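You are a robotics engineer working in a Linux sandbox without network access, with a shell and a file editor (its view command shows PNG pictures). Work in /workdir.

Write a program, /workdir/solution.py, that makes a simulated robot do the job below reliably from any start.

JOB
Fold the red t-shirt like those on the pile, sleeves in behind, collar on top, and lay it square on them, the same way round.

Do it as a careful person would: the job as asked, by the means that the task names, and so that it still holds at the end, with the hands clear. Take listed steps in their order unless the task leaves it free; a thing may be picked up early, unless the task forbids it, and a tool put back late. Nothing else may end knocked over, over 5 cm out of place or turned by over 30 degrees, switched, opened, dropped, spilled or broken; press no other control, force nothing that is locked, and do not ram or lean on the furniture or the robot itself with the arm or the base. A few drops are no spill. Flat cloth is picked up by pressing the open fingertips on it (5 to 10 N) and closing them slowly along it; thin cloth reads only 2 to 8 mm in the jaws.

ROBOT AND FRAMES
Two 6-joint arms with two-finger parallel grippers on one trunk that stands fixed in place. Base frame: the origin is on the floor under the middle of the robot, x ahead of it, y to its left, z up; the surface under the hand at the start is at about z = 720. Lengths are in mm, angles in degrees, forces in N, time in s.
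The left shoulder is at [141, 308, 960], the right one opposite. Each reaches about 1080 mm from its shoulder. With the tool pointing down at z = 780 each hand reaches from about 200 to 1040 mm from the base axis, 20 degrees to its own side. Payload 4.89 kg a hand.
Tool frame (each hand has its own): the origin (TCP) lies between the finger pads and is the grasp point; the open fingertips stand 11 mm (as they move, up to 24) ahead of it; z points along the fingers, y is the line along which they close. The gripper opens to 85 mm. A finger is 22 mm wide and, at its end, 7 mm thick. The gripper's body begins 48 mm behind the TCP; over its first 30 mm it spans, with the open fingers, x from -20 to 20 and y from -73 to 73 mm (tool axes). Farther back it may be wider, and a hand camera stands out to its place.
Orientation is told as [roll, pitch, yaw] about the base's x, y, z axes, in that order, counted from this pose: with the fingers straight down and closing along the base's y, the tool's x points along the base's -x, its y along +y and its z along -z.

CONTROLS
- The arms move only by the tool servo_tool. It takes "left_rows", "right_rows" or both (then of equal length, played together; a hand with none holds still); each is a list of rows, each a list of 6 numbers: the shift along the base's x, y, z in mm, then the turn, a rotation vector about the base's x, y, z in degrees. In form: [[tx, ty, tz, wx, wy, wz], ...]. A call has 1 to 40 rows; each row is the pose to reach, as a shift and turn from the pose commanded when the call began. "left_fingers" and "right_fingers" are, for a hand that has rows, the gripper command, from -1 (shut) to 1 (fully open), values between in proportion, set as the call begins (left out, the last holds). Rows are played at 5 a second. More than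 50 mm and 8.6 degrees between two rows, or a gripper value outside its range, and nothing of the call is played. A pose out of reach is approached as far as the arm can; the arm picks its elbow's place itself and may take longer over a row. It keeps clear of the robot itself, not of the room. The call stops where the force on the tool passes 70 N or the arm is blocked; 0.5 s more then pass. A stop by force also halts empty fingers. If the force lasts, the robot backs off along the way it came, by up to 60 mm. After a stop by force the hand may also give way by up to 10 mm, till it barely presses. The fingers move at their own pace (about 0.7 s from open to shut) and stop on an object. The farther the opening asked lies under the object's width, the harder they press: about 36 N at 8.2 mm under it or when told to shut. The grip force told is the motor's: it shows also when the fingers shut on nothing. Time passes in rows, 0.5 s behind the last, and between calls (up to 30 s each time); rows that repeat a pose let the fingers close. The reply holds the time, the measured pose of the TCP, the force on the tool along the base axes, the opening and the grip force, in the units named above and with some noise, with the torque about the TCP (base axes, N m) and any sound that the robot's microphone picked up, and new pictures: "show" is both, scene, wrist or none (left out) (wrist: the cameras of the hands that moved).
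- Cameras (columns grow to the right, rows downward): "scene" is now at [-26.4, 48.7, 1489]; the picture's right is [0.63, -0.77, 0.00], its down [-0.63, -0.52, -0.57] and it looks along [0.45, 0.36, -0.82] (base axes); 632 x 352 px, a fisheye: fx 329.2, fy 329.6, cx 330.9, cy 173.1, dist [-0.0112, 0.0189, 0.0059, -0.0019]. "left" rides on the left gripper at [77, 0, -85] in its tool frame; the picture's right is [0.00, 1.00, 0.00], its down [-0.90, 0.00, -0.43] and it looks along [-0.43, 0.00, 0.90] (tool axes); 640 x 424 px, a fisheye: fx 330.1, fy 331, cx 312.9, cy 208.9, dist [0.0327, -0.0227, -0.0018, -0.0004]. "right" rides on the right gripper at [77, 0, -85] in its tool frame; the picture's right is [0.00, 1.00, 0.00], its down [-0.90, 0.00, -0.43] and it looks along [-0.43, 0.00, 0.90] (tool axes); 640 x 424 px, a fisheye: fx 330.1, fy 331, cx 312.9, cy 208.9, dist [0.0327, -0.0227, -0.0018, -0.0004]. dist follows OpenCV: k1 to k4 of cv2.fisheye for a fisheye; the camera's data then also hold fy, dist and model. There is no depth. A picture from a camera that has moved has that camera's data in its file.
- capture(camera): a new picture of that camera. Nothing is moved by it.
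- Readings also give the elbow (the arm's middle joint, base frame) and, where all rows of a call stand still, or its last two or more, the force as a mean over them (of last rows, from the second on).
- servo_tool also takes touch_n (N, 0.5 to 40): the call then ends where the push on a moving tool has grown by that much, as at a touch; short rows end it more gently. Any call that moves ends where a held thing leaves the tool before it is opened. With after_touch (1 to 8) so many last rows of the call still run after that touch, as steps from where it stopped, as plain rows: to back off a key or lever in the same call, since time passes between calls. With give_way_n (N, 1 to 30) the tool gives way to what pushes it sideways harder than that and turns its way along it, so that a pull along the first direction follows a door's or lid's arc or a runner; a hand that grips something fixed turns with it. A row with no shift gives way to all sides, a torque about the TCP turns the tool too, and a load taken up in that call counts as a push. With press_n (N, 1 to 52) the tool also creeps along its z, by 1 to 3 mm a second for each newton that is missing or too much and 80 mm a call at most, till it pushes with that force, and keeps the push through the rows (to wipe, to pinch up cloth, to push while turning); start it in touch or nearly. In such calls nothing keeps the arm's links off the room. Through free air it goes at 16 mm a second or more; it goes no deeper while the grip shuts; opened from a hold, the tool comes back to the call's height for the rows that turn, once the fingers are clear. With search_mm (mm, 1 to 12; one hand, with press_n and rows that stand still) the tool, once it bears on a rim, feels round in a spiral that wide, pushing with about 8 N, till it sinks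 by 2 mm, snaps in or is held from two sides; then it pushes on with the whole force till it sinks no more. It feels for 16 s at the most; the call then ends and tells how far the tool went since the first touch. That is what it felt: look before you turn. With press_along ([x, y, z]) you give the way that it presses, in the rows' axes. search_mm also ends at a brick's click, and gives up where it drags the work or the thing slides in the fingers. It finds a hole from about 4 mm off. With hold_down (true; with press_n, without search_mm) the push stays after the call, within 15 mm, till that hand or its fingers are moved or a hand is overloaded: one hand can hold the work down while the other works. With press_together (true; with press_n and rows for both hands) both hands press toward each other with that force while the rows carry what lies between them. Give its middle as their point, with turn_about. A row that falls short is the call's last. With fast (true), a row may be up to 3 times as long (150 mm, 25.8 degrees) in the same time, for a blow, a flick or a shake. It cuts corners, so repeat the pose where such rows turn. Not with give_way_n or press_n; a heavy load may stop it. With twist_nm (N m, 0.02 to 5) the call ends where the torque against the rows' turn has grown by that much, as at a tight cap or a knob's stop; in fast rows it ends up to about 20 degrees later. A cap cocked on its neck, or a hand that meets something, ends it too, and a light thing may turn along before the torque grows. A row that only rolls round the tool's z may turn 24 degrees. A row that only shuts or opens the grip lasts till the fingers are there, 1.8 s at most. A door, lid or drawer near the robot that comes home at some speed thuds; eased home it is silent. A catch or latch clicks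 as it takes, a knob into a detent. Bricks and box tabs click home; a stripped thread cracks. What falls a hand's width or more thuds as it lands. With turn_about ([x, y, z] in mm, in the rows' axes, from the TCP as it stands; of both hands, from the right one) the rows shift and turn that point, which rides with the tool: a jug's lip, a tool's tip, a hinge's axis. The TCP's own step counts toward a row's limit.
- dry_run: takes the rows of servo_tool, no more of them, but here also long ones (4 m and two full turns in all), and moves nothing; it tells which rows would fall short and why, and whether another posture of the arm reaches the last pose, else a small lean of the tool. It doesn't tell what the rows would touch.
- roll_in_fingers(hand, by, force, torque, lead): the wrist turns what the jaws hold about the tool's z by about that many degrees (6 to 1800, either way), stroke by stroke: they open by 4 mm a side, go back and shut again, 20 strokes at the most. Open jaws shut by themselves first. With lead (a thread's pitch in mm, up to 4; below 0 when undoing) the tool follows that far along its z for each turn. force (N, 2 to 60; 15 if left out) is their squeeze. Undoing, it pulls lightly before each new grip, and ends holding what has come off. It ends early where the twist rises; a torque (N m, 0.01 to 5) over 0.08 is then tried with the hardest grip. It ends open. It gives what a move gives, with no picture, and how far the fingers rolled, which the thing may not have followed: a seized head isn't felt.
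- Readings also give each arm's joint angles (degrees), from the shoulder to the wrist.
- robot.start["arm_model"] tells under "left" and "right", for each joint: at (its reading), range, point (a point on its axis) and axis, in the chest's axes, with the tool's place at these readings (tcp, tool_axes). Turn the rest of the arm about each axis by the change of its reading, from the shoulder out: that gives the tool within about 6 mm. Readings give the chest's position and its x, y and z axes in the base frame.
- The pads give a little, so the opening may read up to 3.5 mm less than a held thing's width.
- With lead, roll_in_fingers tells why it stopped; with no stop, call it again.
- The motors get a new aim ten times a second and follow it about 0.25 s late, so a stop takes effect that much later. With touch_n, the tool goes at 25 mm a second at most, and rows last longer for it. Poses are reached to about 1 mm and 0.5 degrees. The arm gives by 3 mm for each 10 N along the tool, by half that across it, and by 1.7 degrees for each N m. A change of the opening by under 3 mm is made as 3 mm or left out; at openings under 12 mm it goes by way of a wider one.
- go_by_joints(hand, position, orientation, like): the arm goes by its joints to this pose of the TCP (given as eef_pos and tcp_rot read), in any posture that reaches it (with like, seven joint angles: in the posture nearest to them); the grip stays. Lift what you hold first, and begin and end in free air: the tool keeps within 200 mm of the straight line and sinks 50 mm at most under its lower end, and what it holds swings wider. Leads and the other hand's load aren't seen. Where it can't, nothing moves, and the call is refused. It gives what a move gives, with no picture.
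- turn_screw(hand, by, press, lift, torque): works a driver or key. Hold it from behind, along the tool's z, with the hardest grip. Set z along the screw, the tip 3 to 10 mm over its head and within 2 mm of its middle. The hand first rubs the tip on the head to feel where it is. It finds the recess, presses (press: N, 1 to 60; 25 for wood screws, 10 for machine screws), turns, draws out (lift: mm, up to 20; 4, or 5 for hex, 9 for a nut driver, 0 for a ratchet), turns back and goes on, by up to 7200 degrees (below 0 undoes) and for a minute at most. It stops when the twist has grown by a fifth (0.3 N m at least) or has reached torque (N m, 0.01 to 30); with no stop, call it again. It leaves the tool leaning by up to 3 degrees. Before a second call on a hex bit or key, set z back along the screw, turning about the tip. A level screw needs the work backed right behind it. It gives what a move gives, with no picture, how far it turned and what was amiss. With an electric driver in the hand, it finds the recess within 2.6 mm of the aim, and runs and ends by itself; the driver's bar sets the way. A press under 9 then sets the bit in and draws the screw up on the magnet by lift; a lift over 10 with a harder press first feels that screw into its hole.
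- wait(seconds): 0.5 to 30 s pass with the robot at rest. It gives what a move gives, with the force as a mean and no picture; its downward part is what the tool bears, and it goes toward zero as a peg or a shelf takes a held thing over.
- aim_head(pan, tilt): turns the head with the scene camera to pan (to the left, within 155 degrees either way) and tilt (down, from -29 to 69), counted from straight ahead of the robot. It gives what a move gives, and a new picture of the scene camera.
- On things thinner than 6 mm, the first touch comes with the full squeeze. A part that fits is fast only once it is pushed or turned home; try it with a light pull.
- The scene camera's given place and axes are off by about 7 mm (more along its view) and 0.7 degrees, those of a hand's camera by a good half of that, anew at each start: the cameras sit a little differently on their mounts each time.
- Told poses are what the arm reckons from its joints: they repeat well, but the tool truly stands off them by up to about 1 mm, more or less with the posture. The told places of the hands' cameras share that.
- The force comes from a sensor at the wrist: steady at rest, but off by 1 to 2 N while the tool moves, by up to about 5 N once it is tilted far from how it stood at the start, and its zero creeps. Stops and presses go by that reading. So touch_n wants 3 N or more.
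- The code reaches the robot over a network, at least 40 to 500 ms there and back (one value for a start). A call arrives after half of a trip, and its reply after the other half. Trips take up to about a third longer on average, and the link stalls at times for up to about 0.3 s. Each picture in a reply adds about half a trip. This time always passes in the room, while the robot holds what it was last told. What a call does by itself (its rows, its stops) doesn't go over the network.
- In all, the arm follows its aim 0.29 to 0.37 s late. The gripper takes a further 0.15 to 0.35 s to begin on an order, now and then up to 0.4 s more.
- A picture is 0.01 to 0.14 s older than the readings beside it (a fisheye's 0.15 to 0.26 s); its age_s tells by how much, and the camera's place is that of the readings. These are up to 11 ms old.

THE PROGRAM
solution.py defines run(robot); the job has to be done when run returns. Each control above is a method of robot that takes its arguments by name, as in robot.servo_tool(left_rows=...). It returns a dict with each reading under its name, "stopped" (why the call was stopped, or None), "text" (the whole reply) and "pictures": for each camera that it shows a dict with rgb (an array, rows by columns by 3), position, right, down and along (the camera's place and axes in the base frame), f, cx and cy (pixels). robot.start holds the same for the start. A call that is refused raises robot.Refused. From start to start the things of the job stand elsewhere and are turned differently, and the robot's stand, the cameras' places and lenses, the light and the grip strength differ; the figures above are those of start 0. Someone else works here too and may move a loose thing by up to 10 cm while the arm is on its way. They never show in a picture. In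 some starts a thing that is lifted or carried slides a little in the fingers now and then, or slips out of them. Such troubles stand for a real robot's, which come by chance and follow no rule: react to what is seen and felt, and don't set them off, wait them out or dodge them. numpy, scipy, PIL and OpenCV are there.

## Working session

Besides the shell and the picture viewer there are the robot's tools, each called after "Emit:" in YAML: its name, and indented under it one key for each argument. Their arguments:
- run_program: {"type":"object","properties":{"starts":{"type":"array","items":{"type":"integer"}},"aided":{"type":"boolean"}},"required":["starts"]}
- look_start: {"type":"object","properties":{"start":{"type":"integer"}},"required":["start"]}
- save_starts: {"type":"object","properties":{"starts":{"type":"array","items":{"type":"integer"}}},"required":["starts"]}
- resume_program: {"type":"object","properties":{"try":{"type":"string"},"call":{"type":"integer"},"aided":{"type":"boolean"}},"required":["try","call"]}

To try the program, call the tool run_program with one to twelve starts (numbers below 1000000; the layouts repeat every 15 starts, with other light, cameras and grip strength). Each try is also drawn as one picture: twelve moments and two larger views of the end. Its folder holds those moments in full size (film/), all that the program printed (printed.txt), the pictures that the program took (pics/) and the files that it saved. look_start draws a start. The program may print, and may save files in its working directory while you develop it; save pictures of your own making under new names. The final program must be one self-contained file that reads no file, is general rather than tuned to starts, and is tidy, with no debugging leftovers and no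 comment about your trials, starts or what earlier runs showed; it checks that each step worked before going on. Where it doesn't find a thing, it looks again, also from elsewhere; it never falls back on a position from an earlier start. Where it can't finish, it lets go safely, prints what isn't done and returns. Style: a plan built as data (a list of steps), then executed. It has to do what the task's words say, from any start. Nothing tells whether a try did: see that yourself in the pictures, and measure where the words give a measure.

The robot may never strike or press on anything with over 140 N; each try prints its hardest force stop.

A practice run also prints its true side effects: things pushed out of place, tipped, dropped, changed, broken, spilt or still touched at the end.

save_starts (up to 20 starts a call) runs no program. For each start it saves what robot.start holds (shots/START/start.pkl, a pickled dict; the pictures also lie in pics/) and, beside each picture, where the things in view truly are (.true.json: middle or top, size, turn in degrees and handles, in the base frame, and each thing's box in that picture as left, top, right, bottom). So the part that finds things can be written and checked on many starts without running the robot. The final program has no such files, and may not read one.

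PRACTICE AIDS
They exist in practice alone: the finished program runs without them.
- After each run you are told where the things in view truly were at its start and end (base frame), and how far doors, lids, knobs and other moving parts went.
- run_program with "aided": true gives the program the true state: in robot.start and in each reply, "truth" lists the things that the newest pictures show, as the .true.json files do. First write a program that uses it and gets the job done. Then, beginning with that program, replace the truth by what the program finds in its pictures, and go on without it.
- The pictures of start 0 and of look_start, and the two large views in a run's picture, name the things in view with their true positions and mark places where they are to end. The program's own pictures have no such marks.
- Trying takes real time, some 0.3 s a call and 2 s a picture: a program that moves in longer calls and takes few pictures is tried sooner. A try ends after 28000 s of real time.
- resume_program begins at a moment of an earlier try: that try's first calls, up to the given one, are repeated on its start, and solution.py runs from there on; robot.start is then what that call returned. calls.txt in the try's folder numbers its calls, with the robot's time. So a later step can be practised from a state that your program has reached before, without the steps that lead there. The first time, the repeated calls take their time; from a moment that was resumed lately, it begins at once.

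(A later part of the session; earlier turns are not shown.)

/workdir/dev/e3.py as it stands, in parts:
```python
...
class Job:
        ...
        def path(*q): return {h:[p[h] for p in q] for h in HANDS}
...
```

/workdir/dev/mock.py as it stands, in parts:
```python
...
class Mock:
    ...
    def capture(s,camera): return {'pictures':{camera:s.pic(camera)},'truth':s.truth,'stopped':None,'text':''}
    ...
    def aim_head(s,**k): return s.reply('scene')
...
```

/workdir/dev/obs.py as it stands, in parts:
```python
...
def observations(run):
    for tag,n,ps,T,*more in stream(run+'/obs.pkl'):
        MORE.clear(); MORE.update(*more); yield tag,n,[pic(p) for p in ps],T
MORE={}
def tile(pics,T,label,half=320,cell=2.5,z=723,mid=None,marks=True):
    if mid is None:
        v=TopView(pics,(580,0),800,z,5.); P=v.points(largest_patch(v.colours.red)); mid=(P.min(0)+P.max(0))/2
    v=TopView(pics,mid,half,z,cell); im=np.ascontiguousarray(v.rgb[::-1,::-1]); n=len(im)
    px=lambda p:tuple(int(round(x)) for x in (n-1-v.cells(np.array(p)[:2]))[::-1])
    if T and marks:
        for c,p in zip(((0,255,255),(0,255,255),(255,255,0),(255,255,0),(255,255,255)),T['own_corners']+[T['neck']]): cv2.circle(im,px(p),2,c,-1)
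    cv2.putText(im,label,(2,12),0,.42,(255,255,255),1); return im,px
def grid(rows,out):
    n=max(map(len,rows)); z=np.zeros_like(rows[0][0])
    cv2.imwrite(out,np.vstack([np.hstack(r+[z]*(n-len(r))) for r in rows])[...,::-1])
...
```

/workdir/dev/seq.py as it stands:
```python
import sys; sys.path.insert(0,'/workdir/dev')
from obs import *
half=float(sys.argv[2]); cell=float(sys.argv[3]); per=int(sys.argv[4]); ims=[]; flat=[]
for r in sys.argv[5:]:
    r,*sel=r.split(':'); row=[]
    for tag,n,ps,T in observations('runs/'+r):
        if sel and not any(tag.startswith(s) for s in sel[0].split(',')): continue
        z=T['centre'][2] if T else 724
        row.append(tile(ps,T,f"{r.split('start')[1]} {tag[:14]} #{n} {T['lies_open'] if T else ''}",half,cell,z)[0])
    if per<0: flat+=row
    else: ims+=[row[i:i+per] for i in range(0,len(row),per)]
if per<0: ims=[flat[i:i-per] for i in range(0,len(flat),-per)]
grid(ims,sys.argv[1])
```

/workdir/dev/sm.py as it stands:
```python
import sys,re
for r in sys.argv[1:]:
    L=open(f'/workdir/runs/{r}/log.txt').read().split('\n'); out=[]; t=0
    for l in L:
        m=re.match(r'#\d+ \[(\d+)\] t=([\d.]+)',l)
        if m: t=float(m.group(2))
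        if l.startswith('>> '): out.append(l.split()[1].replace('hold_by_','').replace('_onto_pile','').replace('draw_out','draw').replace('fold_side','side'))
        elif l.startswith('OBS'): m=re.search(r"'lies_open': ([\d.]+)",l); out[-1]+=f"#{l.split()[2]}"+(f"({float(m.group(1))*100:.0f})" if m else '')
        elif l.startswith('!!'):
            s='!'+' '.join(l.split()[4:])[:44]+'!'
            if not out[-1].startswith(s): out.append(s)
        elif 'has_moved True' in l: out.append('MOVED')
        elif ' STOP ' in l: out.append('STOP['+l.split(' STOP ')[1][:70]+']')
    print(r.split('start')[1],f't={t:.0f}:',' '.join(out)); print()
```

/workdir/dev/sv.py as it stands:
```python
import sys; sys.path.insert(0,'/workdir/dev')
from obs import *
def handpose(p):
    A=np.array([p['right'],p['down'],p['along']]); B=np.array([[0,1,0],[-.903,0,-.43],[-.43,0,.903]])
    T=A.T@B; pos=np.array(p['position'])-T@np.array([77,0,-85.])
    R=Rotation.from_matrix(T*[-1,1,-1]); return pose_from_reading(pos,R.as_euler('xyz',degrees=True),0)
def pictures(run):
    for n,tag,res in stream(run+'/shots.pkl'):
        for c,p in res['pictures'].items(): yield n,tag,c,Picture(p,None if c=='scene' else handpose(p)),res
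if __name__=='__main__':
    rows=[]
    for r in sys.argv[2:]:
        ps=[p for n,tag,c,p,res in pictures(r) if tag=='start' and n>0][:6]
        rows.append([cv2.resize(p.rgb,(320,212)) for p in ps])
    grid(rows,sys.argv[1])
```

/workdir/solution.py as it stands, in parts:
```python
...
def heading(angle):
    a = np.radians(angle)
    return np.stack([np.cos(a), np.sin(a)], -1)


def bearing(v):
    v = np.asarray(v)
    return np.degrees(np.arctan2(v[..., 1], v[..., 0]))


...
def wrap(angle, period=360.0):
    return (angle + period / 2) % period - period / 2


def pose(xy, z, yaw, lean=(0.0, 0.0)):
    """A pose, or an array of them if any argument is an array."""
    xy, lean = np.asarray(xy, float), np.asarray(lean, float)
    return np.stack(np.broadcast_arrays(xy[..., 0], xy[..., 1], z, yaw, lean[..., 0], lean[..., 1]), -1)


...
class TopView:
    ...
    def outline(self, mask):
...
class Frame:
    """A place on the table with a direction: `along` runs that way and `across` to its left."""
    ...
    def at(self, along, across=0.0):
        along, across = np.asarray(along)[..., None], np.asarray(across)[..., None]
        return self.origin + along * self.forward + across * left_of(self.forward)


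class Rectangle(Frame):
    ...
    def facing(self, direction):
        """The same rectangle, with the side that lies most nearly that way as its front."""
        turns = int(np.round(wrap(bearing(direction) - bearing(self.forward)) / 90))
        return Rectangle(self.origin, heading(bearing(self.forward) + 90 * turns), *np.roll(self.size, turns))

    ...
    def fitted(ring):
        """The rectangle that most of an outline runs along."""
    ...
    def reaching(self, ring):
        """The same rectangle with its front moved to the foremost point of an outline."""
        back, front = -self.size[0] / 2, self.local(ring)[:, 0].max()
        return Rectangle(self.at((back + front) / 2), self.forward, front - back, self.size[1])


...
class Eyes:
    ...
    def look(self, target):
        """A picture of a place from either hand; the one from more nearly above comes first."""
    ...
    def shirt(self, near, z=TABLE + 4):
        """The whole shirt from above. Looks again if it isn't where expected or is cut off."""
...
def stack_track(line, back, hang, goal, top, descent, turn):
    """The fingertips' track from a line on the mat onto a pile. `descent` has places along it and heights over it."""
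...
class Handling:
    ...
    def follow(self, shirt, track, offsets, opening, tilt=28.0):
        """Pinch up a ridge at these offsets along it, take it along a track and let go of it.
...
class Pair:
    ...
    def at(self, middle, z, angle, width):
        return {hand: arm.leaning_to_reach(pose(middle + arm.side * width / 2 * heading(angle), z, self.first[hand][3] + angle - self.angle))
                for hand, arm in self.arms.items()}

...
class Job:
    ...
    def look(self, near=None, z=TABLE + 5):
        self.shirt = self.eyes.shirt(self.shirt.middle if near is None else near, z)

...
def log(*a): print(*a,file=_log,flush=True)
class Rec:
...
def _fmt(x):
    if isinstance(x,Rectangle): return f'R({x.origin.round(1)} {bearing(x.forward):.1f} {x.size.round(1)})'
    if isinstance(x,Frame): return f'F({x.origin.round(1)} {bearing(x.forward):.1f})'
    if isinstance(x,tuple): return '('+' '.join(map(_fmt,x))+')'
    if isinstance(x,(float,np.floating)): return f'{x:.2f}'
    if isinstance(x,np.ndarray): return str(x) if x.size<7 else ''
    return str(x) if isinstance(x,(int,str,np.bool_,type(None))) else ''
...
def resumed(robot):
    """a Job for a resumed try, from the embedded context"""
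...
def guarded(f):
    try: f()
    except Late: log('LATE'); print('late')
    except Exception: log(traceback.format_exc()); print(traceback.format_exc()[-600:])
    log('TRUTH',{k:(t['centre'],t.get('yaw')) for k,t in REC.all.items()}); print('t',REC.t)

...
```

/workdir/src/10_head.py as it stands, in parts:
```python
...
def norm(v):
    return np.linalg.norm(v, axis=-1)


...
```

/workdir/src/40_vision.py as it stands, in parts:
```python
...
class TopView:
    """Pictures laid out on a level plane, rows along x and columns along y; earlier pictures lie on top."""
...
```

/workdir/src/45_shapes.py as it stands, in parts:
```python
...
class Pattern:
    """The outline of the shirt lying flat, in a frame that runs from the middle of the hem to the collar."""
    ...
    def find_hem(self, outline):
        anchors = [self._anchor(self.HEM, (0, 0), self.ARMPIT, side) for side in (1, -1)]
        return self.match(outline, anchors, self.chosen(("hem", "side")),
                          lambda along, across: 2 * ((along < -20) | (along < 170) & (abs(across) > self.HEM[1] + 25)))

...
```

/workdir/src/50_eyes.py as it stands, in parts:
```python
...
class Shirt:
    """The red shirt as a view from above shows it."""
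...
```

```bash
cd /workdir && for r in 010_start13 011_start13 012_start13 013_start13; do echo == $r; grep -v '^#' runs/$r/log.txt | cut -c1-220 | head -20; tail -3 runs/$r/calls.txt | cut -c1-200; done; cat dev/h2.py; cat dev/h1.py | head -40
```

```text
== 010_start13
context {'at': [507.0, 181.0, 1220.0], 'error': {'left': [-1.45, 0.68], 'right': [4.36, 0.03]}, 'mat': [591.0, 42.0, 89.87, 1196.0, 797.0], 'pile': [605.0, -297.0, 24.0, 216, 175], 'near': [570.0, 104.0], 'var': {'kind':
OBS start 4 [572. 103.] area 80916.0 print 6512.0 {'centre': [589.0, 114.0, 727.0], 'top_z': 742.0, 'own_corners': [[353.0, 91.0, 722.0], [388.0, 21.0, 721.0], [714.0, 178.0, 726.0], [699.0, 100.0, 721.0]], 'lies_open': 
CTX 4 {'at': [503.0, 196.0, 1220.0], 'error': {'left': [-1.45, 0.68], 'right': [4.36, 0.03]}, 'mat': [591.0, 42.0, 89.87, 1196.0, 797.0], 'pile': [605.0, -297.0, 24.0, 216, 175], 'near': [572.0, 103.0]}
strip [429.9 188.2]
room 10.48707331427022 {'right': array([ 0.,  0.,  0.,  0.,  0.,  0.,  0.,  0.,  0.,  0.,  0.,  5.,  9., 14., 19., 23., 28.])}
OBS start 17 [ 617. -275.] area 30320.0 print 2784.0 {'centre': [616.0, -286.0, 783.0], 'top_z': 814.0, 'own_corners': [[702.0, -208.0, 759.0], [711.0, -308.0, 771.0], [704.0, -247.0, 774.0], [699.0, -231.0, 770.0]], 'li
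CTX 17 {'at': [500.0, -59.0, 1220.0], 'error': {'left': [-1.45, 0.68], 'right': [4.36, 0.03]}, 'mat': [591.0, 42.0, 89.87, 1196.0, 797.0], 'pile': [605.0, -297.0, 24.0, 216, 175], 'near': [617.0, -275.0]}
131 265.6 s capture
132 265.8 s capture
133 266.1 s capture
== 011_start13
context {'at': [507.0, 181.0, 1220.0], 'error': {'left': [-1.45, 0.68], 'right': [4.36, 0.03]}, 'mat': [591.0, 42.0, 89.87, 1196.0, 797.0], 'pile': [605.0, -297.0, 24.0, 216, 175], 'near': [570.0, 104.0], 'var': {'kind':
OBS start 4 [571. 103.] area 80912.0 print 6520.0 {'centre': [589.0, 114.0, 727.0], 'top_z': 742.0, 'own_corners': [[353.0, 91.0, 722.0], [388.0, 21.0, 721.0], [714.0, 178.0, 726.0], [699.0, 100.0, 721.0]], 'lies_open': 
CTX 4 {'at': [503.0, 196.0, 1220.0], 'error': {'left': [-1.45, 0.68], 'right': [4.36, 0.03]}, 'mat': [591.0, 42.0, 89.87, 1196.0, 797.0], 'pile': [605.0, -297.0, 24.0, 216, 175], 'near': [571.0, 103.0]}
strip [429.3 188. ]
tuck 0.0 16.012551502682697
OBS start 19 [655.3 114.7] area 43476.0 print 0.0 {'centre': [657.0, 128.0, 731.0], 'top_z': 751.0, 'own_corners': [[547.0, 147.0, 722.0], [576.0, 44.0, 724.0], [585.0, 103.0, 728.0], [600.0, 118.0, 733.0]], 'lies_open':
CTX 19 {'at': [589.0, 206.0, 1220.0], 'error': {'left': [-1.45, 0.68], 'right': [4.36, 0.03]}, 'mat': [591.0, 42.0, 89.87, 1196.0, 797.0], 'pile': [605.0, -297.0, 24.0, 216, 175], 'near': [655.0, 115.0]}
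packet [211.6 211.7]
room 10.48707331427022 {'right': array([ 0.,  0.,  0.,  0.,  0.,  0.,  0.,  0.,  0.,  0.,  0.,  5.,  9., 14., 19., 23., 28.])}
OBS start 32 [ 582. -310.] area 37428.0 print 4500.0 {'centre': [583.0, -308.0, 777.0], 'top_z': 807.0, 'own_corners': [[656.0, -239.0, 772.0], [695.0, -313.0, 775.0], [658.0, -282.0, 791.0], [630.0, -285.0, 782.0]], 'li
CTX 32 {'at': [500.0, -59.0, 1220.0], 'error': {'left': [-1.45, 0.68], 'right': [4.36, 0.03]}, 'mat': [591.0, 42.0, 89.87, 1196.0, 797.0], 'pile': [605.0, -297.0, 24.0, 216, 175], 'near': [582.0, -310.0]}
146 295.7 s capture
147 295.9 s capture
148 296.2 s capture
== 012_start13
context {'at': [507.0, 181.0, 1220.0], 'error': {'left': [-1.45, 0.68], 'right': [4.36, 0.03]}, 'mat': [591.0, 42.0, 89.87, 1196.0, 797.0], 'pile': [605.0, -297.0, 24.0, 216, 175], 'near': [570.0, 104.0], 'var': {'kind':
OBS start 4 [571. 103.] area 80912.0 print 6520.0 {'centre': [589.0, 114.0, 727.0], 'top_z': 742.0, 'own_corners': [[353.0, 91.0, 722.0], [388.0, 21.0, 721.0], [714.0, 178.0, 726.0], [699.0, 100.0, 721.0]], 'lies_open': 
CTX 4 {'at': [503.0, 196.0, 1220.0], 'error': {'left': [-1.45, 0.68], 'right': [4.36, 0.03]}, 'mat': [591.0, 42.0, 89.87, 1196.0, 797.0], 'pile': [605.0, -297.0, 24.0, 216, 175], 'near': [571.0, 103.0]}
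strip [429.3 188. ]
tuck 0.0 16.012551502682697
OBS start 16 [576.1 112.3] area 44872.0 print 6360.0 {'centre': [568.0, 109.0, 733.0], 'top_z': 753.0, 'own_corners': [[649.0, 182.0, 724.0], [653.0, 62.0, 725.0], [638.0, 132.0, 726.0], [598.0, 97.0, 725.0]], 'lies_open
CTX 16 {'at': [550.0, 209.0, 1220.0], 'error': {'left': [-1.45, 0.68], 'right': [4.36, 0.03]}, 'mat': [591.0, 42.0, 89.87, 1196.0, 797.0], 'pile': [605.0, -297.0, 24.0, 216, 175], 'near': [576.0, 112.0]}
packet [230.8 204.3]
      left hand out of reach, approached as far as the arm can: row 7 (row 7: joint 3 at its end (1 is at the shoulder); short by 29.0 mm and 0.0 degrees)
OBS start 28 [ 621. -296.] area 39752.0 print 3280.0 {'centre': [611.0, -306.0, 774.0], 'top_z': 825.0, 'own_corners': [[686.0, -219.0, 767.0], [698.0, -349.0, 769.0], [676.0, -291.0, 768.0], [635.0, -311.0, 766.0]], 'li
CTX 28 {'at': [500.0, -59.0, 1220.0], 'error': {'left': [-1.45, 0.68], 'right': [4.36, 0.03]}, 'mat': [591.0, 42.0, 89.87, 1196.0, 797.0], 'pile': [605.0, -297.0, 24.0, 216, 175], 'near': [621.0, -296.0]}
142 288.4 s capture
143 288.6 s capture
144 288.9 s capture
== 013_start13
context {'at': [500.0, -59.0, 1220.0], 'error': {'left': [-1.45, 0.68], 'right': [4.36, 0.03]}, 'mat': [591.0, 42.0, 89.87, 1196.0, 797.0], 'pile': [605.0, -297.0, 24.0, 216, 175], 'near': [582.0, -310.0], 'var': {}}
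OBS start 4 [ 582. -311.] area 37520.0 print 4520.0 {'centre': [583.0, -308.0, 777.0], 'top_z': 807.0, 'own_corners': [[656.0, -239.0, 772.0], [695.0, -313.0, 775.0], [658.0, -282.0, 791.0], [630.0, -285.0, 782.0]], 'lie
CTX 4 {'at': [486.0, -71.0, 1220.0], 'error': {'left': [-1.45, 0.68], 'right': [4.36, 0.03]}, 'mat': [591.0, 42.0, 89.87, 1196.0, 797.0], 'pile': [605.0, -297.0, 24.0, 216, 175], 'near': [582.0, -311.0]}
OBS start 16 [ 582. -306.] area 39564.0 print 5416.0 {'centre': [583.0, -308.0, 775.0], 'top_z': 805.0, 'own_corners': [[651.0, -229.0, 769.0], [701.0, -324.0, 774.0], [662.0, -284.0, 777.0], [629.0, -279.0, 773.0]], 'li
CTX 16 {'at': [500.0, -59.0, 1220.0], 'error': {'left': [-1.45, 0.68], 'right': [4.36, 0.03]}, 'mat': [591.0, 42.0, 89.87, 1196.0, 797.0], 'pile': [605.0, -297.0, 24.0, 216, 175], 'near': [582.0, -306.0]}
OBS start 28 [ 583. -306.] area 39952.0 print 5504.0 {'centre': [584.0, -310.0, 775.0], 'top_z': 804.0, 'own_corners': [[651.0, -229.0, 768.0], [702.0, -326.0, 775.0], [663.0, -286.0, 775.0], [631.0, -282.0, 775.0]], 'li
CTX 28 {'at': [500.0, -59.0, 1220.0], 'error': {'left': [-1.45, 0.68], 'right': [4.36, 0.03]}, 'mat': [591.0, 42.0, 89.87, 1196.0, 797.0], 'pile': [605.0, -297.0, 24.0, 216, 175], 'near': [583.0, -306.0]}
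175 343.4 s capture
176 343.6 s capture
177 344.0 s capture
exec(open('/workdir/dev/h1.py').read().split("if __name__")[0])
def show(l,r):
    L,R=arms['left'].balls(np.array(l,float))[0],arms['right'].balls(np.array(r,float))[0]; g=norm(L[:,None]-R)-Arm.RADII[:,None]-Arm.RADII
    o=np.argsort(g.ravel())[:3]; print([(tuple(map(int,np.unravel_index(i,g.shape))),round(g.ravel()[i])) for i in o])
    s=np.linspace(0,1,40)[:,None]; seg=lambda B,a,b:B[a]+s*(B[b]-B[a]); N={'fore':(8,12),'up':(13,16),'w1':(7,8),'tool':(3,6),'w2':(6,7)}
    print('   ',sorted((round(norm(seg(L,*N[a])[:,None]-seg(R,*N[b])).min()),a,b) for a in N for b in N)[:3])
show([536,109,851.7,-52,0,0],[277,420,811,-44,0,0]); show([567,111,892,-46,0,0],[321,390,811,-50,0,0]); show([542,105,851,-55,0,0],[284,434,810,-42,0,0]); show([536,99,849,-56,0,0],[276,426,811,-22,0,0])
J=setup((480.6,-350.7,45.4),(381,-682,-55)); B=arms['left'].balls(np.array([643,196,827.,-94,0,0]))[0]; print(np.c_[B,J.room.mat.local(B[:,:2])].round()[5:12])
import sys,pickle,glob,numpy as np
exec(''.join(open(f).read() for f in sorted(glob.glob('/workdir/src/*.py'))))
S=pickle.load(open('/workdir/shots/0/start.pkl','rb')); arms={h:Arm(S['arm_model'][h],np.array([0,0,960.])) for h in HANDS}
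def setup(mat,pile):
    R=Room(arms); R.set_mat(Rectangle(mat[:2],heading(mat[2]),1200,800)); R.pile=Rectangle(pile[:2],heading(pile[2]),229,189); R.pile_top=762
    J=Job.__new__(Job); J.room=R; H=Hands.__new__(Hands); H.room=R; H.arms=arms; J.hands=H; J.handling=Handling(H,None); return J
def true_room(J,frame):
    out=[]
    for side,drag in ((1,25),(-1,0)):
        low,high=frame.at(15,side*97),frame.at(384,side*100); line=Frame((low+high)/2,-side*left_of(unit(high-low))); track=fold_track(line,160,152,drag,12)
        track=np.vstack([track,track[-1]+np.r_[-40*unit(track[-1,4:]),0,0,0,0]]); along=heading(track[:,3]); lifted=np.arange(len(track))[:,None]>0; rs=[]
        for share,parted in itertools.product((1,.5,0),(0,8,16)):
            paths=[with_tips_at(track[:,:2]+o*along,track[:,2],track[:,3],share*28*track[:,4:]-parted*np.sign(o)*along*lifted) for o in (184,-184)]
            rs.append(max(o[1] for o in J.handling.shares(*paths)))
        out.append(round(max(rs)))
    return out
if __name__=='__main__':
    J=setup((407,-496,45.5),(173,-756,-21)); R=J.room
    xy,a=R.places(); fr=Frame(xy,heading(a))
    cloth=np.min([R.for_cloth(fr.at(b,w*s)) for s in (-1,0,1) for b,w in ((-35,145),(147,200),(308,250),(440,200),(510,130))],0); k=cloth>-10
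    fr=Frame(xy[k],heading(a[k])); h=J.handiness(fr); print(k.sum())
    for i in np.argsort(-h)[:25]:
        f=Frame(fr.origin[i],fr.forward[i]); print(f.origin,a[k][i],round(h[i]),round(cloth[k][i]),true_room(J,f))
    f=Frame((407,-298),heading(0)); print(J.handiness(f),true_room(J,f))
```

```bash
cd /workdir && sed -n '112,134p' runs/012_start13/calls.txt | cut -c1-150; grep -n '^#1[0-7] ' runs/012_start13/log.txt | cut -c1-200; cat dev/x3.py | head -60; python3 dev/sm.py 015_start2 015_start8 015_start11
```

```text
112 229.5 s servo_tool
113 232.0 s servo_tool
114 232.1 s capture
115 232.3 s capture
116 233.5 s wait
117 234.9 s servo_tool
118 235.0 s capture
119 235.2 s capture
120 238.3 s servo_tool
121 239.4 s servo_tool
122 241.3 s servo_tool
123 243.2 s servo_tool
124 249.0 s servo_tool
125 251.9 s servo_tool
126 254.2 s servo_tool
127 256.6 s servo_tool
128 259.6 s servo_tool
129 262.7 s servo_tool
130 262.9 s capture
131 263.1 s capture
132 266.9 s servo_tool
133 268.6 s servo_tool
134 270.5 s servo_tool
13:#10 [109] t=251.9 n=11 show=both  |l 736 216 969.0 r 0 -0 -76 F -1 -1 -1 w7.2 |r 766 82 968.1 r -4 -2 104 F 0 0 -0 w6.0
14:#11 [128] t=254.2 n=7 show=both  |l 609 186 867.3 r 0 -0 -76 F -0 -0 -0 w7.2 |r 641 53 866.9 r -0 0 104 F 1 -0 0 w6.0
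15:#12 [146] t=256.6 n=7 show=scene  |l 483 155 766.3 r 0 -0 -76 F -0 -0 -0 w7.2 |r 515 23 766.0 r -0 0 104 F 0 0 0 w6.0
16:#13 [162] t=259.6 n=9 left=-0.29 right=-0.29  |l 444 146 856.2 r 0 -0 -76 F -1 0 -0 w30.0 |r 476 13 855.2 r -0 0 104 F 0 -0 0 w30.0
17:#14 [165] t=262.7 n=8 left=1.0 right=1.0  |l 549 209 1219.8 r -11 6 10 F -2 -0 -1 w85.2 |r 554 -23 1219.4 r 14 2 11 F -0 0 -1 w85.2
21:#17 [172] t=266.9 n=8 left=0.41  |l 599 32 807.8 r 0 0 14 F -1 -0 -0 w60.5 |r 489 -450 1219.4 r -0 0 -4 F 0 -0 -0 w85.2
VAR=dict(kind='two',half_open=56,half_len=226,tilt=28,inset=22,opening=60,over=70,low=-30,end=20,rest=22,show=None)
def transfer(J,frame,offsets,opening,hang,flip,lift_forward):
    """frame: origin at the grip line, forward toward the collar"""
    H,goal,top=J.handling,J.room.pile,762; half=114; paths=[]
    for across in offsets:
        yaw=bearing(frame.forward)+90; turn=wrap(bearing(goal.forward)-bearing(frame.forward)+180*flip)
        way=[with_tips_at(frame.at(lift_forward*s,across),TABLE+(hang+20)*s,yaw) for s in (0,.33,.66,1)]
        start,stop=frame.at(lift_forward),goal.at(half+VAR['over'])
        for s in np.linspace(0,1,6)[1:]:
            f=Frame(start+(stop-start)*s,heading(bearing(frame.forward)+turn*s)); way.append(with_tips_at(f.at(0,across),top+hang+15,yaw+turn*s))
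        across*=-1 if flip else 1
        way+=[with_tips_at(goal.at(half+VAR['over'],across),top+hang+VAR['low'],yaw+turn)]
        for s in np.linspace(0,1,7):
            way.append(with_tips_at(goal.at(half-10+(VAR['end']-2*half+10)*s,across),top+hang+VAR['low']+(VAR['rest']-hang-VAR['low'])*s,yaw+turn,VAR['tilt']*s*goal.forward))
        paths.append(np.array(way))
    given,clear=H.share_out(*paths); log('room',clear,{h:norm(p[:,4:]).round() for h,p in given.items()})
    H.pinch({h:p[0] for h,p in given.items()},J.shirt,opening)
    for a,b in ((1,4),(4,10),(10,12),(12,14),(14,17)):
        assert J.hands.move({h:p[a:b] for h,p in given.items()},160 if a<10 else 120,spin=35,show='both')
    H.let_go({h:-goal.forward for h in given},opening=34,sweep=45)
def run(robot):
    robot=Rec(robot); J,c=resumed(robot); VAR.update(c['var']); k=VAR['kind']
    J.look(np.array(c['near']),z=727); ring=J.shirt.outline.ring
    strip=Rectangle.fitted(ring).facing(J.room.pile.forward).reaching(ring); log('strip',strip.size)
    line=Frame(strip.at(strip.size[0]/2-VAR['half_len']),strip.forward); w=strip.size[1]/2-26; hang=VAR['half_len']-VAR['half_open']/2+3
    if k=='two': transfer(J,line,(w,-w),VAR['half_open'],hang,False,190)
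    elif k=='one': transfer(J,line,(0.,),VAR['half_open'],hang,False,120)
    else:
        s=-1 if k=='flip' else 1
        J.handling.tuck(J.shirt,line.at(0,np.array([w,-w])),s*strip.forward,225,190 if s>0 else 100,70 if s>0 else 160,22,VAR['half_open'])
        J.look(strip.at(40*s),z=736); ring=J.shirt.outline.ring; P=Rectangle.fitted(ring).facing(s*strip.forward).reaching(ring); log('packet',P.size)
        if k=='side':
            goal=J.room.pile; out=-left_of(P.forward); grip=P.at(0,-P.size[1]/2+VAR['inset']); end=goal.at(0,-94+VAR['end']); yaw=bearing(P.forward); yaw2=yaw+wrap(bearing(goal.forward)-yaw)
            way=np.array([with_tips_at(grip,TABLE,yaw),with_tips_at(grip-10*out,TABLE+60,yaw),with_tips_at(goal.at(0,94+90),762+60,yaw2),with_tips_at(goal.at(0,40),762+60,yaw2),with_tips_at(end,762+22,yaw2,20*left_of(goal.forward))])
            given,clear=J.handling.share_out(way); J.handling.pinch({h:p[0] for h,p in given.items()},J.shirt,VAR['opening'])
            for a in (1,2,3,4): J.hands.move({h:p[a:a+1] for h,p in given.items()},100,show='both')
            J.handling.let_go({h:-left_of(goal.forward) for h in given},opening=34,sweep=45)
        else:
            VAR['end']+=VAR['inset']-22
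            transfer(J,Frame(P.at(VAR['inset']-P.size[0]/2),P.forward),(0.,),VAR['opening'],P.size[0]-VAR['inset']-VAR['opening']/2+8,k=='flip',150)
    J.look(J.room.pile.origin,z=780); robot.capture(camera='scene')
    print('done',robot.t)
2 t=383: survey#26(24) draw#36(54) ends STOP[stopped in row 8 (left hand): the arm was blocked; the commanded pose ] !an arm did not get where it was sent!#42(54) draw#52(39) ends#69(52) sleeves#86(44) draw#96(37) ends#113(65) sleeves#130(66) draw#140(44) ends !the hands have no room to lift the shirt by !#145(44) draw#155(40) ends#172(64) sleeves#186(69)

8 t=392: survey#27(24) draw#37(47) ends#54(66) sleeves STOP[stopped in row 2 (left hand): the arm was blocked (arm near the other ]#71(71) draw#81(33) ends#98(41) draw#108(28) draw#118(42) ends !the hands have no room to lift the shirt by !#123(42) draw#133(43) ends#150(51) draw#160(49) ends#177(61) sleeves#194(68)

11 t=392: survey#27(24) draw#37(41) ends#54(60) sleeves#71(66) draw#81(44) sleeves !a move with the shirt was stopped, or the sh!#98(22) draw#108(33) draw#118(48) ends !the hands have no room to lift the shirt by !#123(48) draw#133(37) draw#143(43) ends#160(58) sleeves#178(70) hem#192(89)
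```

```bash
cd /workdir && python3 dev/seq.py view/a.png 380 3.4 7 015_start2 015_start8 015_start11 && python3 -c "
from PIL import Image; print(Image.open('view/a.png').size)"
```

```text
(1568, 1344)
```

View /workdir/view/a.png

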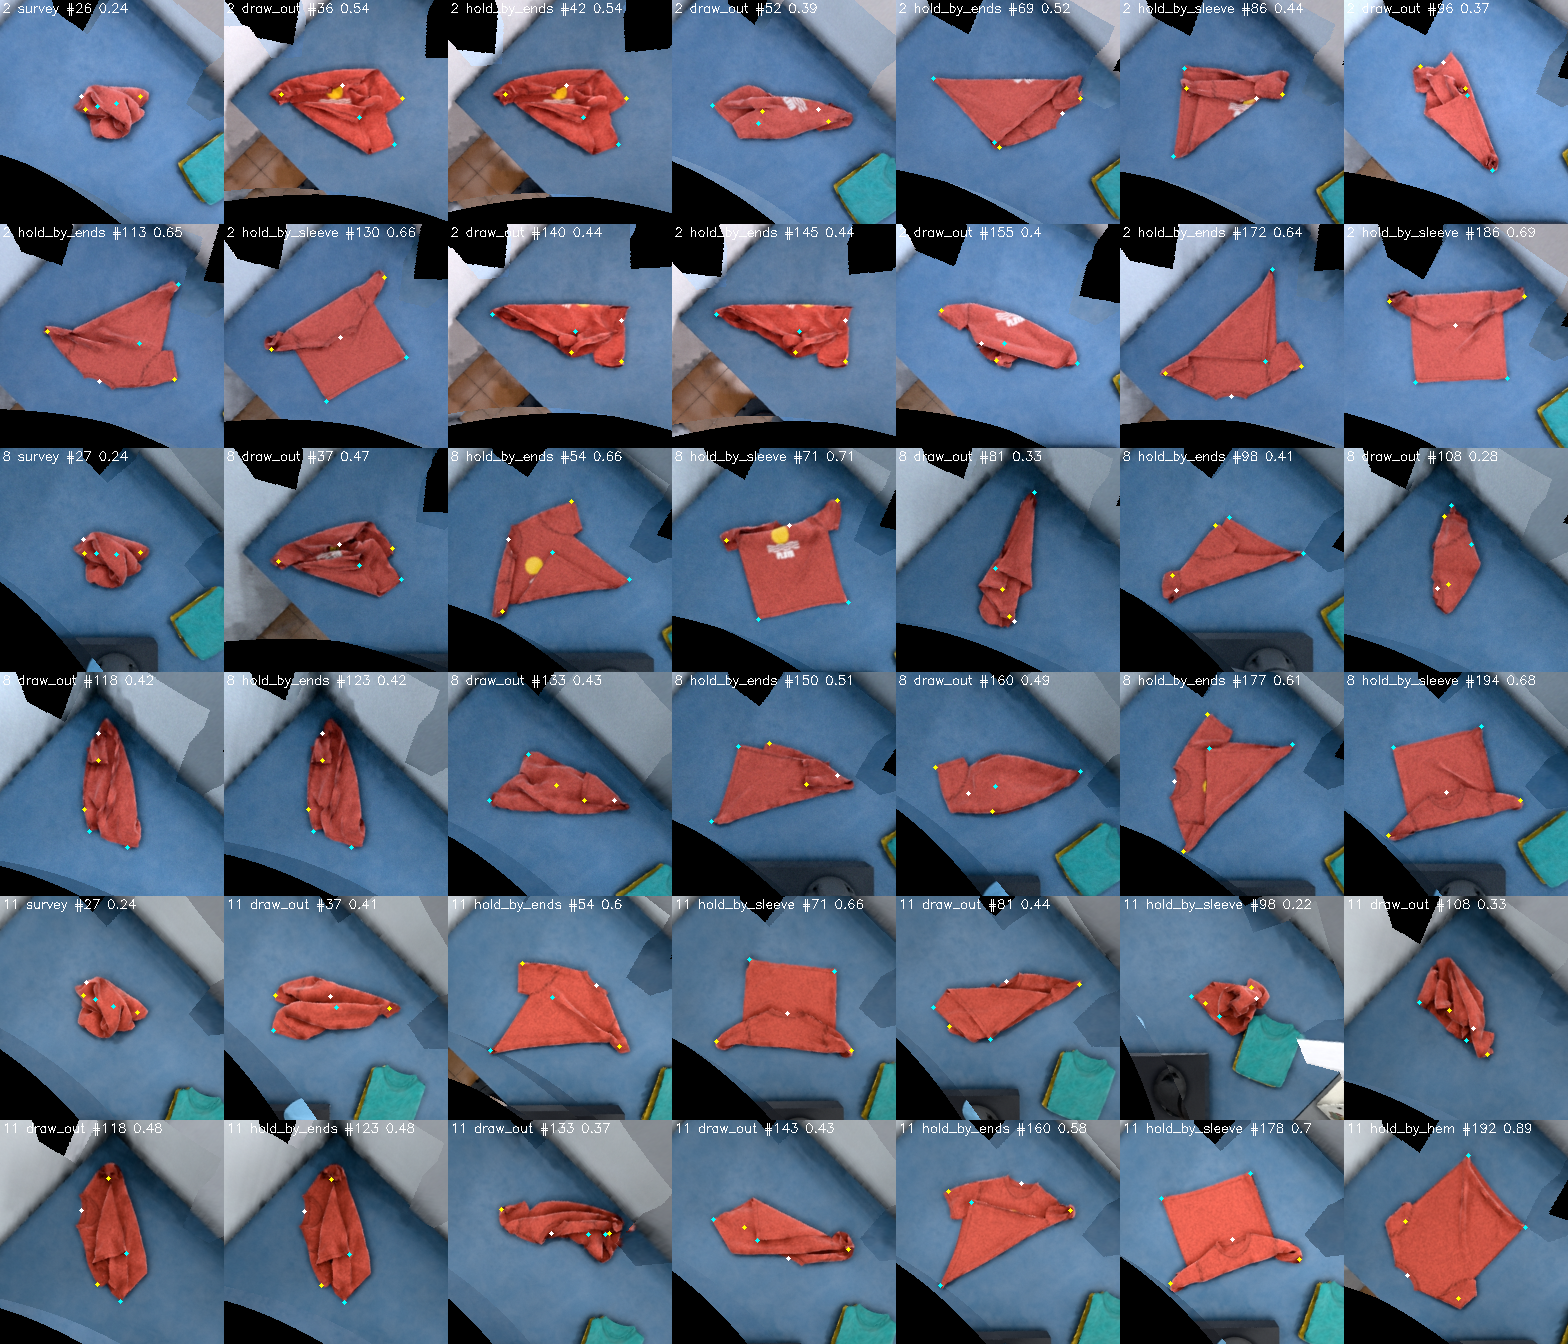

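```bash
cd /workdir && cat > dev/z1.py <<'E'
import sys; sys.path.insert(0,'/workdir/dev')
from obs import *
P=Pattern()
for r in sorted(glob.glob('runs/015_*'),key=lambda r:int(r.split('start')[1])):
    out=[]
    for tag,n,ps,T in observations(r):
        if not tag.startswith(('hold_by_sl','hold_by_hem')): continue
        c=np.array(T['own_corners'])[:,:2]; sh=Shirt(TopView(ps,MORE['middle'],480,725,2.)); f,s=P.find_hem(sh.outline)
        out.append(f"{tag[8:11]}#{n} w{norm(c[0]-c[1]):.0f} L{norm((c[0]+c[1])/2-T['neck'][:2]):.0f} s{s:.2f} A{sh.area/1000:.0f}")
    print(r[-7:],' | '.join(out))
E
python3 dev/z1.py; python3 - <<'E'
import json,glob
for s in range(15):
    f=glob.glob(f'/workdir/shots/{s}/pics/*scene*.true.json')
    if not f: continue
    T=json.load(open(f[0])); T=T['things'] if isinstance(T,dict) and 'things' in T else T
    print(s,[(t['name'][:14],t.get('size')) for t in T if 'shirt' in t['name']] if isinstance(T,list) else T.keys())
E
```

```text
_start0 sle#92 w317 L194 s0.81 A100 | hem#106 w317 L422 s0.78 A133 | hem#120 w310 L421 s0.73 A131 | hem#134 w309 L420 s0.76 A132
_start1 sle#107 w296 L194 s0.81 A105 | hem#122 w291 L421 s0.72 A134
_start2 sle#86 w300 L269 s0.67 A63 | sle#130 w309 L170 s0.74 A97 | sle#186 w314 L186 s0.87 A101
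_start3 sle#102 w312 L204 s0.97 A105 | hem#116 w304 L422 s0.86 A137 | sle#133 w321 L223 s1.00 A111 | hem#141 w321 L223 s0.98 A110 | hem#149 w321 L223 s0.99 A110
_start4 sle#93 w305 L192 s0.85 A104 | hem#107 w305 L421 s0.77 A131 | hem#121 w298 L414 s0.65 A129
_start6 sle#70 w303 L159 s0.81 A102 | hem#84 w314 L424 s0.92 A141
_start7 sle#70 w310 L185 s0.82 A100 | hem#84 w310 L422 s0.83 A133
_start8 sle#71 w311 L292 s0.64 A102 | sle#194 w304 L191 s0.69 A98
_start9 sle#67 w304 L171 s0.81 A97 | hem#81 w307 L423 s0.83 A136
start11 sle#71 w291 L164 s0.79 A99 | sle#98 w116 L176 s0.44 A32 | sle#178 w317 L203 s0.90 A105 | hem#192 w311 L418 s0.84 A136
start12 sle#70 w305 L403 s0.75 A139 | hem#84 w313 L418 s0.73 A130 | hem#98 w307 L418 s0.71 A127 | hem#112 w299 L413 s0.66 A124 | sle#156 w315 L406 s0.95 A137 | hem#170 w314 L417 s0.92 A139 | hem#184 w308 L422 s0.86 A137
start14 sle#104 w317 L190 s0.80 A98 | hem#118 w312 L420 s0.88 A136 | sle#135 w318 L146 s0.91 A97 | hem#149 w315 L424 s0.88 A142
0 [('red t-shirt', None), ('folded teal t-', [189.0, 229.0, 21.0]), ('folded yellow ', [189.0, 229.0, 21.0])]
1 [('red t-shirt', None), ('folded teal t-', [189.0, 229.0, 21.0]), ('folded yellow ', [189.0, 229.0, 21.0])]
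2 [('red t-shirt', None), ('folded teal t-', [189.0, 229.0, 21.0]), ('folded yellow ', [189.0, 229.0, 21.0])]
3 [('red t-shirt', None), ('folded teal t-', [189.0, 229.0, 21.0]), ('folded yellow ', [189.0, 229.0, 21.0])]
4 [('red t-shirt', None), ('folded teal t-', [189.0, 229.0, 21.0]), ('folded yellow ', [189.0, 229.0, 21.0])]
5 [('red t-shirt', None), ('folded teal t-', [189.0, 229.0, 21.0]), ('folded yellow ', [189.0, 229.0, 21.0])]
6 [('red t-shirt', None), ('folded teal t-', [189.0, 229.0, 21.0]), ('folded yellow ', [189.0, 229.0, 21.0])]
7 [('red t-shirt', None), ('folded teal t-', [189.0, 229.0, 21.0]), ('folded yellow ', [189.0, 229.0, 21.0])]
8 [('red t-shirt', None)]
9 [('red t-shirt', None), ('folded teal t-', [189.0, 229.0, 21.0]), ('folded yellow ', [189.0, 229.0, 21.0])]
10 [('red t-shirt', None), ('folded teal t-', [189.0, 229.0, 21.0]), ('folded yellow ', [189.0, 229.0, 21.0])]
11 [('red t-shirt', None), ('folded teal t-', [189.0, 229.0, 21.0]), ('folded yellow ', [189.0, 229.0, 21.0])]
12 [('red t-shirt', None), ('folded teal t-', [189.0, 229.0, 21.0]), ('folded yellow ', [189.0, 229.0, 21.0])]
13 [('red t-shirt', None), ('folded teal t-', [189.0, 229.0, 21.0]), ('folded yellow ', [189.0, 229.0, 21.0])]
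14 [('red t-shirt', None), ('folded teal t-', [189.0, 229.0, 21.0]), ('folded yellow ', [189.0, 229.0, 21.0])]
```

```bash
cd /workdir && cat > dev/y1.py <<'E'
VAR=dict(inset=22,opening=60,back=170,over=40,end=24,rest=22,tilt=28,hang=None,low=0)
def run(robot):
    robot=Rec(robot); J,c=resumed(robot); VAR.update(c['var']); guarded(lambda:trial(robot,J,c))
def trial(robot,J,c):
    V=VAR; P=J.room.pile; P.size=np.array([229.,189]); H=J.handling; J.eyes.has_moved=lambda *a:False
    J.look(np.array(c['near']),z=736); ring=J.shirt.outline.ring
    K=Rectangle.fitted(ring).facing(heading(V.get('fw',10))).reaching(ring); log('packet',_fmt(K))
    line=Frame(K.at(V['inset']-K.size[0]/2),K.forward); hang=V['hang'] or K.size[0]-V['inset']-V['opening']/2+8; rim=114.5
    track=stack_track(line,V['back'],hang,P,762,[(rim+V['over'],hang+10),(V['end']-rim,V['rest'])],wrap(bearing(P.forward)-bearing(K.forward)))
    if V['low']:
        h=V['low']; yaw=track[-1,3]
        track=np.vstack([track[:9],pose(P.at(np.array([rim+V['over']+120,rim+V['over'],rim-100,V['end']-rim+40,V['end']-rim])),762+np.array([hang+20,h+60,h,h,V['rest']]),yaw,np.outer([0,.5,1,1,1],P.forward))])
    carry=H.carry
    def shown(paths,speed,**k):
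        n=len(next(iter(paths.values())))
        for a,b in ((0,3),(3,10),(10,n-5),(n-5,n-2),(n-2,n)):
            if b>a: carry({h:p[a:b] for h,p in paths.items()},speed,show='scene',**k)
    H.carry=shown
    robot.aim_head(pan=-10,tilt=50)
    H.follow(J.shirt,track,[0.],V['opening'],tilt=V['tilt'])
    J.look(P.origin,z=780); robot.capture(camera='scene')
E
python3 dev/build.py dev/y1.py 012_start13:16 && grep -n "^CTX=" solution.py | cut -c1-400
```

```text
1494:CTX=[{'at': [550.0, 209.0, 1220.0], 'error': {'left': [-1.45, 0.68], 'right': [4.36, 0.03]}, 'mat': [591.0, 42.0, 89.87, 1196.0, 797.0], 'pile': [605.0, -297.0, 24.0, 216, 175], 'near': [576.0, 112.0], 'var': {}}]
```

Emit:
resume_program:
  try: "012_start13"
  call: 131
  aided: true

```text
start 13: the program ran to its end; ended at 300 s after 20 calls; force stops 0; side effects: none; picture: runs/016_start13/film.png
truly, at the start (base frame, mm): red t-shirt middle [600.0, 145.0, 746.0], its own corners (two of the hem, then the upper outer ends) [[619.0, 140.0, 721.0], [578.0, 193.0, 721.0], [551.0, 226.0, 725.0], [675.0, 80.0, 721.0]], the middle of its top edge [585.0, 259.0, 721.0], 24% lying open; folded teal t-shirt middle [605.0, -297.0, 751.0], turned -66.0 degrees; folded yellow t-shirt middle [602.0, -296.0, 730.0], turned -68.0 degrees
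truly, at the end (base frame, mm): red t-shirt middle [600.0, -296.0, 782.0], its own corners (two of the hem, then the upper outer ends) [[685.0, -223.0, 772.0], [670.0, -281.0, 768.0], [695.0, -275.0, 763.0], [641.0, -296.0, 777.0]], the middle of its top edge [691.0, -279.0, 769.0], 24% lying open
t 298.7
```

```bash
cd /workdir && cat > dev/tv.py <<'E'
"""tv.py out RUN... : scene pictures of a trial + top views with the pile's outline"""
import sys; sys.path.insert(0,'/workdir/dev')
from sv import *
rows=[]
for r in sys.argv[2:]:
    r,*crop=r.split(':'); r='runs/'+r; x0,y0,w=map(int,crop[0].split(',')) if crop else (150,0,352)
    row=[cv2.resize(p.rgb[y0:y0+w,x0:x0+w],(300,300),interpolation=cv2.INTER_CUBIC) for n,tag,c,p,res in pictures(r) if c=='scene' and n>0][1:]
    for tag,n,ps,T in observations(r):
        z=MORE['z']; im,px=tile(ps,T,f"{r[5:8]} {tag[:12]} #{n} top {T['top_z'] if T else ''}",180,1.2,z)
        if z>760: cv2.polylines(im,[np.array([px(q) for q in MORE['pile']])],True,(255,255,255),1)
        row.append(im)
    rows+=[row[i:i+5] for i in range(0,len(row),5)]
grid(rows,sys.argv[1])
E
python3 dev/tv.py view/a.png 016_start13; grep -v '^CTX' runs/016_start13/log.txt | cut -c1-260
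```

```text
#1 [1] t=264.3 n=0 seconds=0.5 
context {'at': [550.0, 209.0, 1220.0], 'error': {'left': [-1.45, 0.68], 'right': [4.36, 0.03]}, 'mat': [591.0, 42.0, 89.87, 1196.0, 797.0], 'pile': [605.0, -297.0, 24.0, 216, 175], 'near': [576.0, 112.0], 'var': {}}
#2 [2] t=265.8 n=3 left=1.0 right=1.0  |l 509 203 1219.4 r -12 6 11 F -0 -0 -1 w85.2 |r 537 -8 1220.6 r 12 4 11 F 0 0 0 w85.2
OBS start 4 [575. 113.] area 44848.0 print 6416.0 {'centre': [568.0, 109.0, 733.0], 'top_z': 753.0, 'own_corners': [[649.0, 182.0, 724.0], [653.0, 62.0, 725.0], [638.0, 132.0, 726.0], [598.0, 97.0, 725.0]], 'lies_open': 0.31, 'neck': [677.0, 152.0, 722.0]}
packet R([579.4 106.8] 14.4 [229.3 205. ])
#5 [11] t=267.6 n=0 pan=-10 tilt=50 
#6 [15] t=270.5 n=8 right=0.41  |l 484 491 1220.5 r -0 -0 9 F -1 -0 -0 w85.2 |r 490 84 808.6 r 0 0 104 F -0 -0 0 w60.5
   dry: every row is in reach
  = can_follow True
#7 [18] t=271.5 n=1   |r 490 84 761.6 r 0 0 104 F 0 -1 0 w60.5
#8 [28] t=273.5 n=6 touch_n=6 touch |r 490 84 742.9 r 0 -0 104 F -1 -0 3 w60.5
#9 [63] t=279.2 n=1 right=-1.0  |r 491 85 747.5 r -0 -0 104 F 1 0 11 w6.5
#10 [79] t=282.4 n=11 show=scene  |r 654 126 956.6 r 0 -0 104 F 0 -0 -0 w4.8
#11 [103] t=286.6 n=17 show=scene  |r 746 -234 991.2 r 0 0 114 F 0 0 -1 w4.8
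#12 [121] t=288.6 n=6 show=scene  |r 646 -278 903.4 r 0 -0 114 F 0 -0 0 w4.8
#13 [139] t=290.2 n=4 show=scene  |r 572 -312 846.2 r 0 0 114 F 1 -0 -0 w4.8
#14 [158] t=291.6 n=3 show=scene  |r 522 -333 807.9 r 0 0 114 F 1 0 0 w4.8
#15 [192] t=294.8 n=9 right=-0.29  |r 486 -350 897.4 r 0 0 114 F 1 -1 -0 w29.5
#16 [199] t=298.7 n=11 left=1.0 right=1.0  |l 500 -60 1219.8 r -17 -9 -25 F -1 -1 -1 w85.2 |r 515 -368 1220.0 r 12 6 -26 F 0 0 -0 w85.2
OBS start 18 [ 600. -294.] area 32808.0 print 3484.0 {'centre': [600.0, -296.0, 782.0], 'top_z': 813.0, 'own_corners': [[685.0, -223.0, 772.0], [670.0, -281.0, 768.0], [695.0, -275.0, 763.0], [641.0, -296.0, 777.0]], 'lies_open': 0.24, 'neck': [691.0, -279.0, 
TRUTH {'red t-shirt': ([600.0, -296.0, 782.0], None), 'folded yellow t-shirt': ([602.0, -296.0, 730.0], -68.0), 'folded teal t-shirt': ([605.0, -297.0, 751.0], -66.0), 'green game deck': ([430.0, -765.0, 760.0], -90.0), 'deck rest': ([430.0, -765.0, 731.0], -9
```

View /workdir/view/a.png

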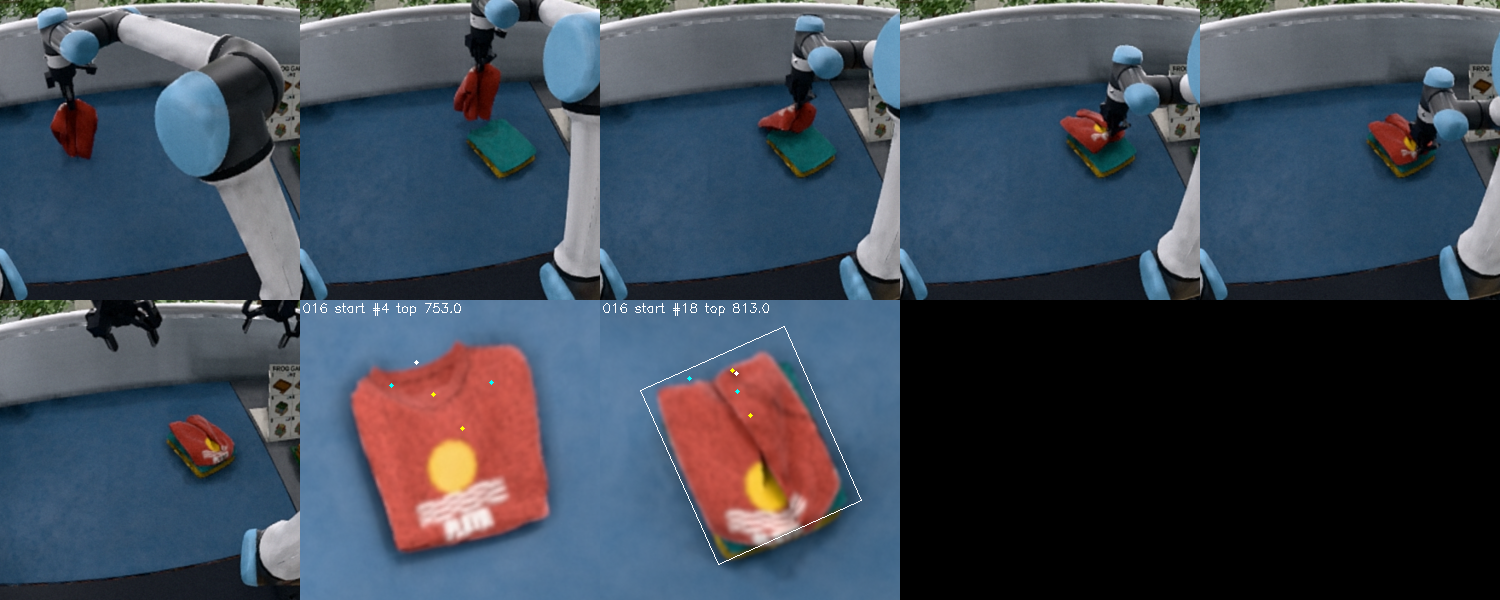

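```bash
cd /workdir && python3 - <<'E'
import sys; sys.path.insert(0,'/workdir/dev')
from sv import *
ps=[(n,c,p) for n,tag,c,p,res in pictures('runs/012_start13') if n>16]
print([(n,c) for n,c,p in ps])
grid([[cv2.resize(p.rgb,(480,300)) for n,c,p in ps if c=='scene'][:4],[cv2.resize(p.rgb,(480,300)) for n,c,p in ps if c!='scene'][:4],[cv2.resize(p.rgb,(480,300)) for n,c,p in ps if c!='scene'][4:8]],'view/a.png')
E
grep '^#' runs/012_start13/log.txt | tail -12 | cut -c1-200
```

```text
[(21, 'scene'), (21, 'left'), (22, 'scene'), (22, 'left'), (23, 'scene'), (23, 'left'), (24, 'scene'), (24, 'left'), (27, 'left'), (28, 'right'), (29, 'scene')]
#13 [162] t=259.6 n=9 left=-0.29 right=-0.29  |l 444 146 856.2 r 0 -0 -76 F -1 0 -0 w30.0 |r 476 13 855.2 r -0 0 104 F 0 -0 0 w30.0
#14 [165] t=262.7 n=8 left=1.0 right=1.0  |l 549 209 1219.8 r -11 6 10 F -2 -0 -1 w85.2 |r 554 -23 1219.4 r 14 2 11 F -0 0 -1 w85.2
#17 [172] t=266.9 n=8 left=0.41  |l 599 32 807.8 r 0 0 14 F -1 -0 -0 w60.5 |r 489 -450 1219.4 r -0 0 -4 F 0 -0 -0 w85.2
#18 [178] t=268.6 n=1   |l 600 30 761.6 r 0 0 14 F -1 0 -0 w60.5
#19 [189] t=270.5 n=6 touch_n=6 touch |l 600 30 746.5 r 0 0 14 F -1 -1 3 w60.5
#20 [213] t=273.0 n=1 left=-1.0  |l 600 30 750.6 r 0 0 14 F -3 1 11 w6.7
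#21 [227] t=274.4 n=3 show=both  |l 597 40 803.0 r -0 0 14 F -1 -0 -1 w6.5
#22 [249] t=277.2 n=10 show=both  |l 530 -128 844.8 r -0 -0 24 F -1 -0 -1 w6.0
#23 [271] t=279.7 n=8 show=both  |l 588 -260 845.4 r -0 -0 24 F -1 0 -1 w6.0
#24 [295] t=282.0 n=6 show=both  |l 628 -358 806.0 r -20 -8 25 F -2 -0 -0 w6.0
#25 [317] t=284.7 n=9 left=-0.2  |l 644 -397 806.9 r -20 -8 25 F -2 -1 -1 w34.1
#26 [333] t=288.2 n=9 left=1.0 right=1.0  |l 500 -60 1220.7 r -17 -8 -25 F -2 -0 -1 w85.2 |r 516 -368 1219.3 r 11 6 -26 F 0 -0 -0 w85.2
```

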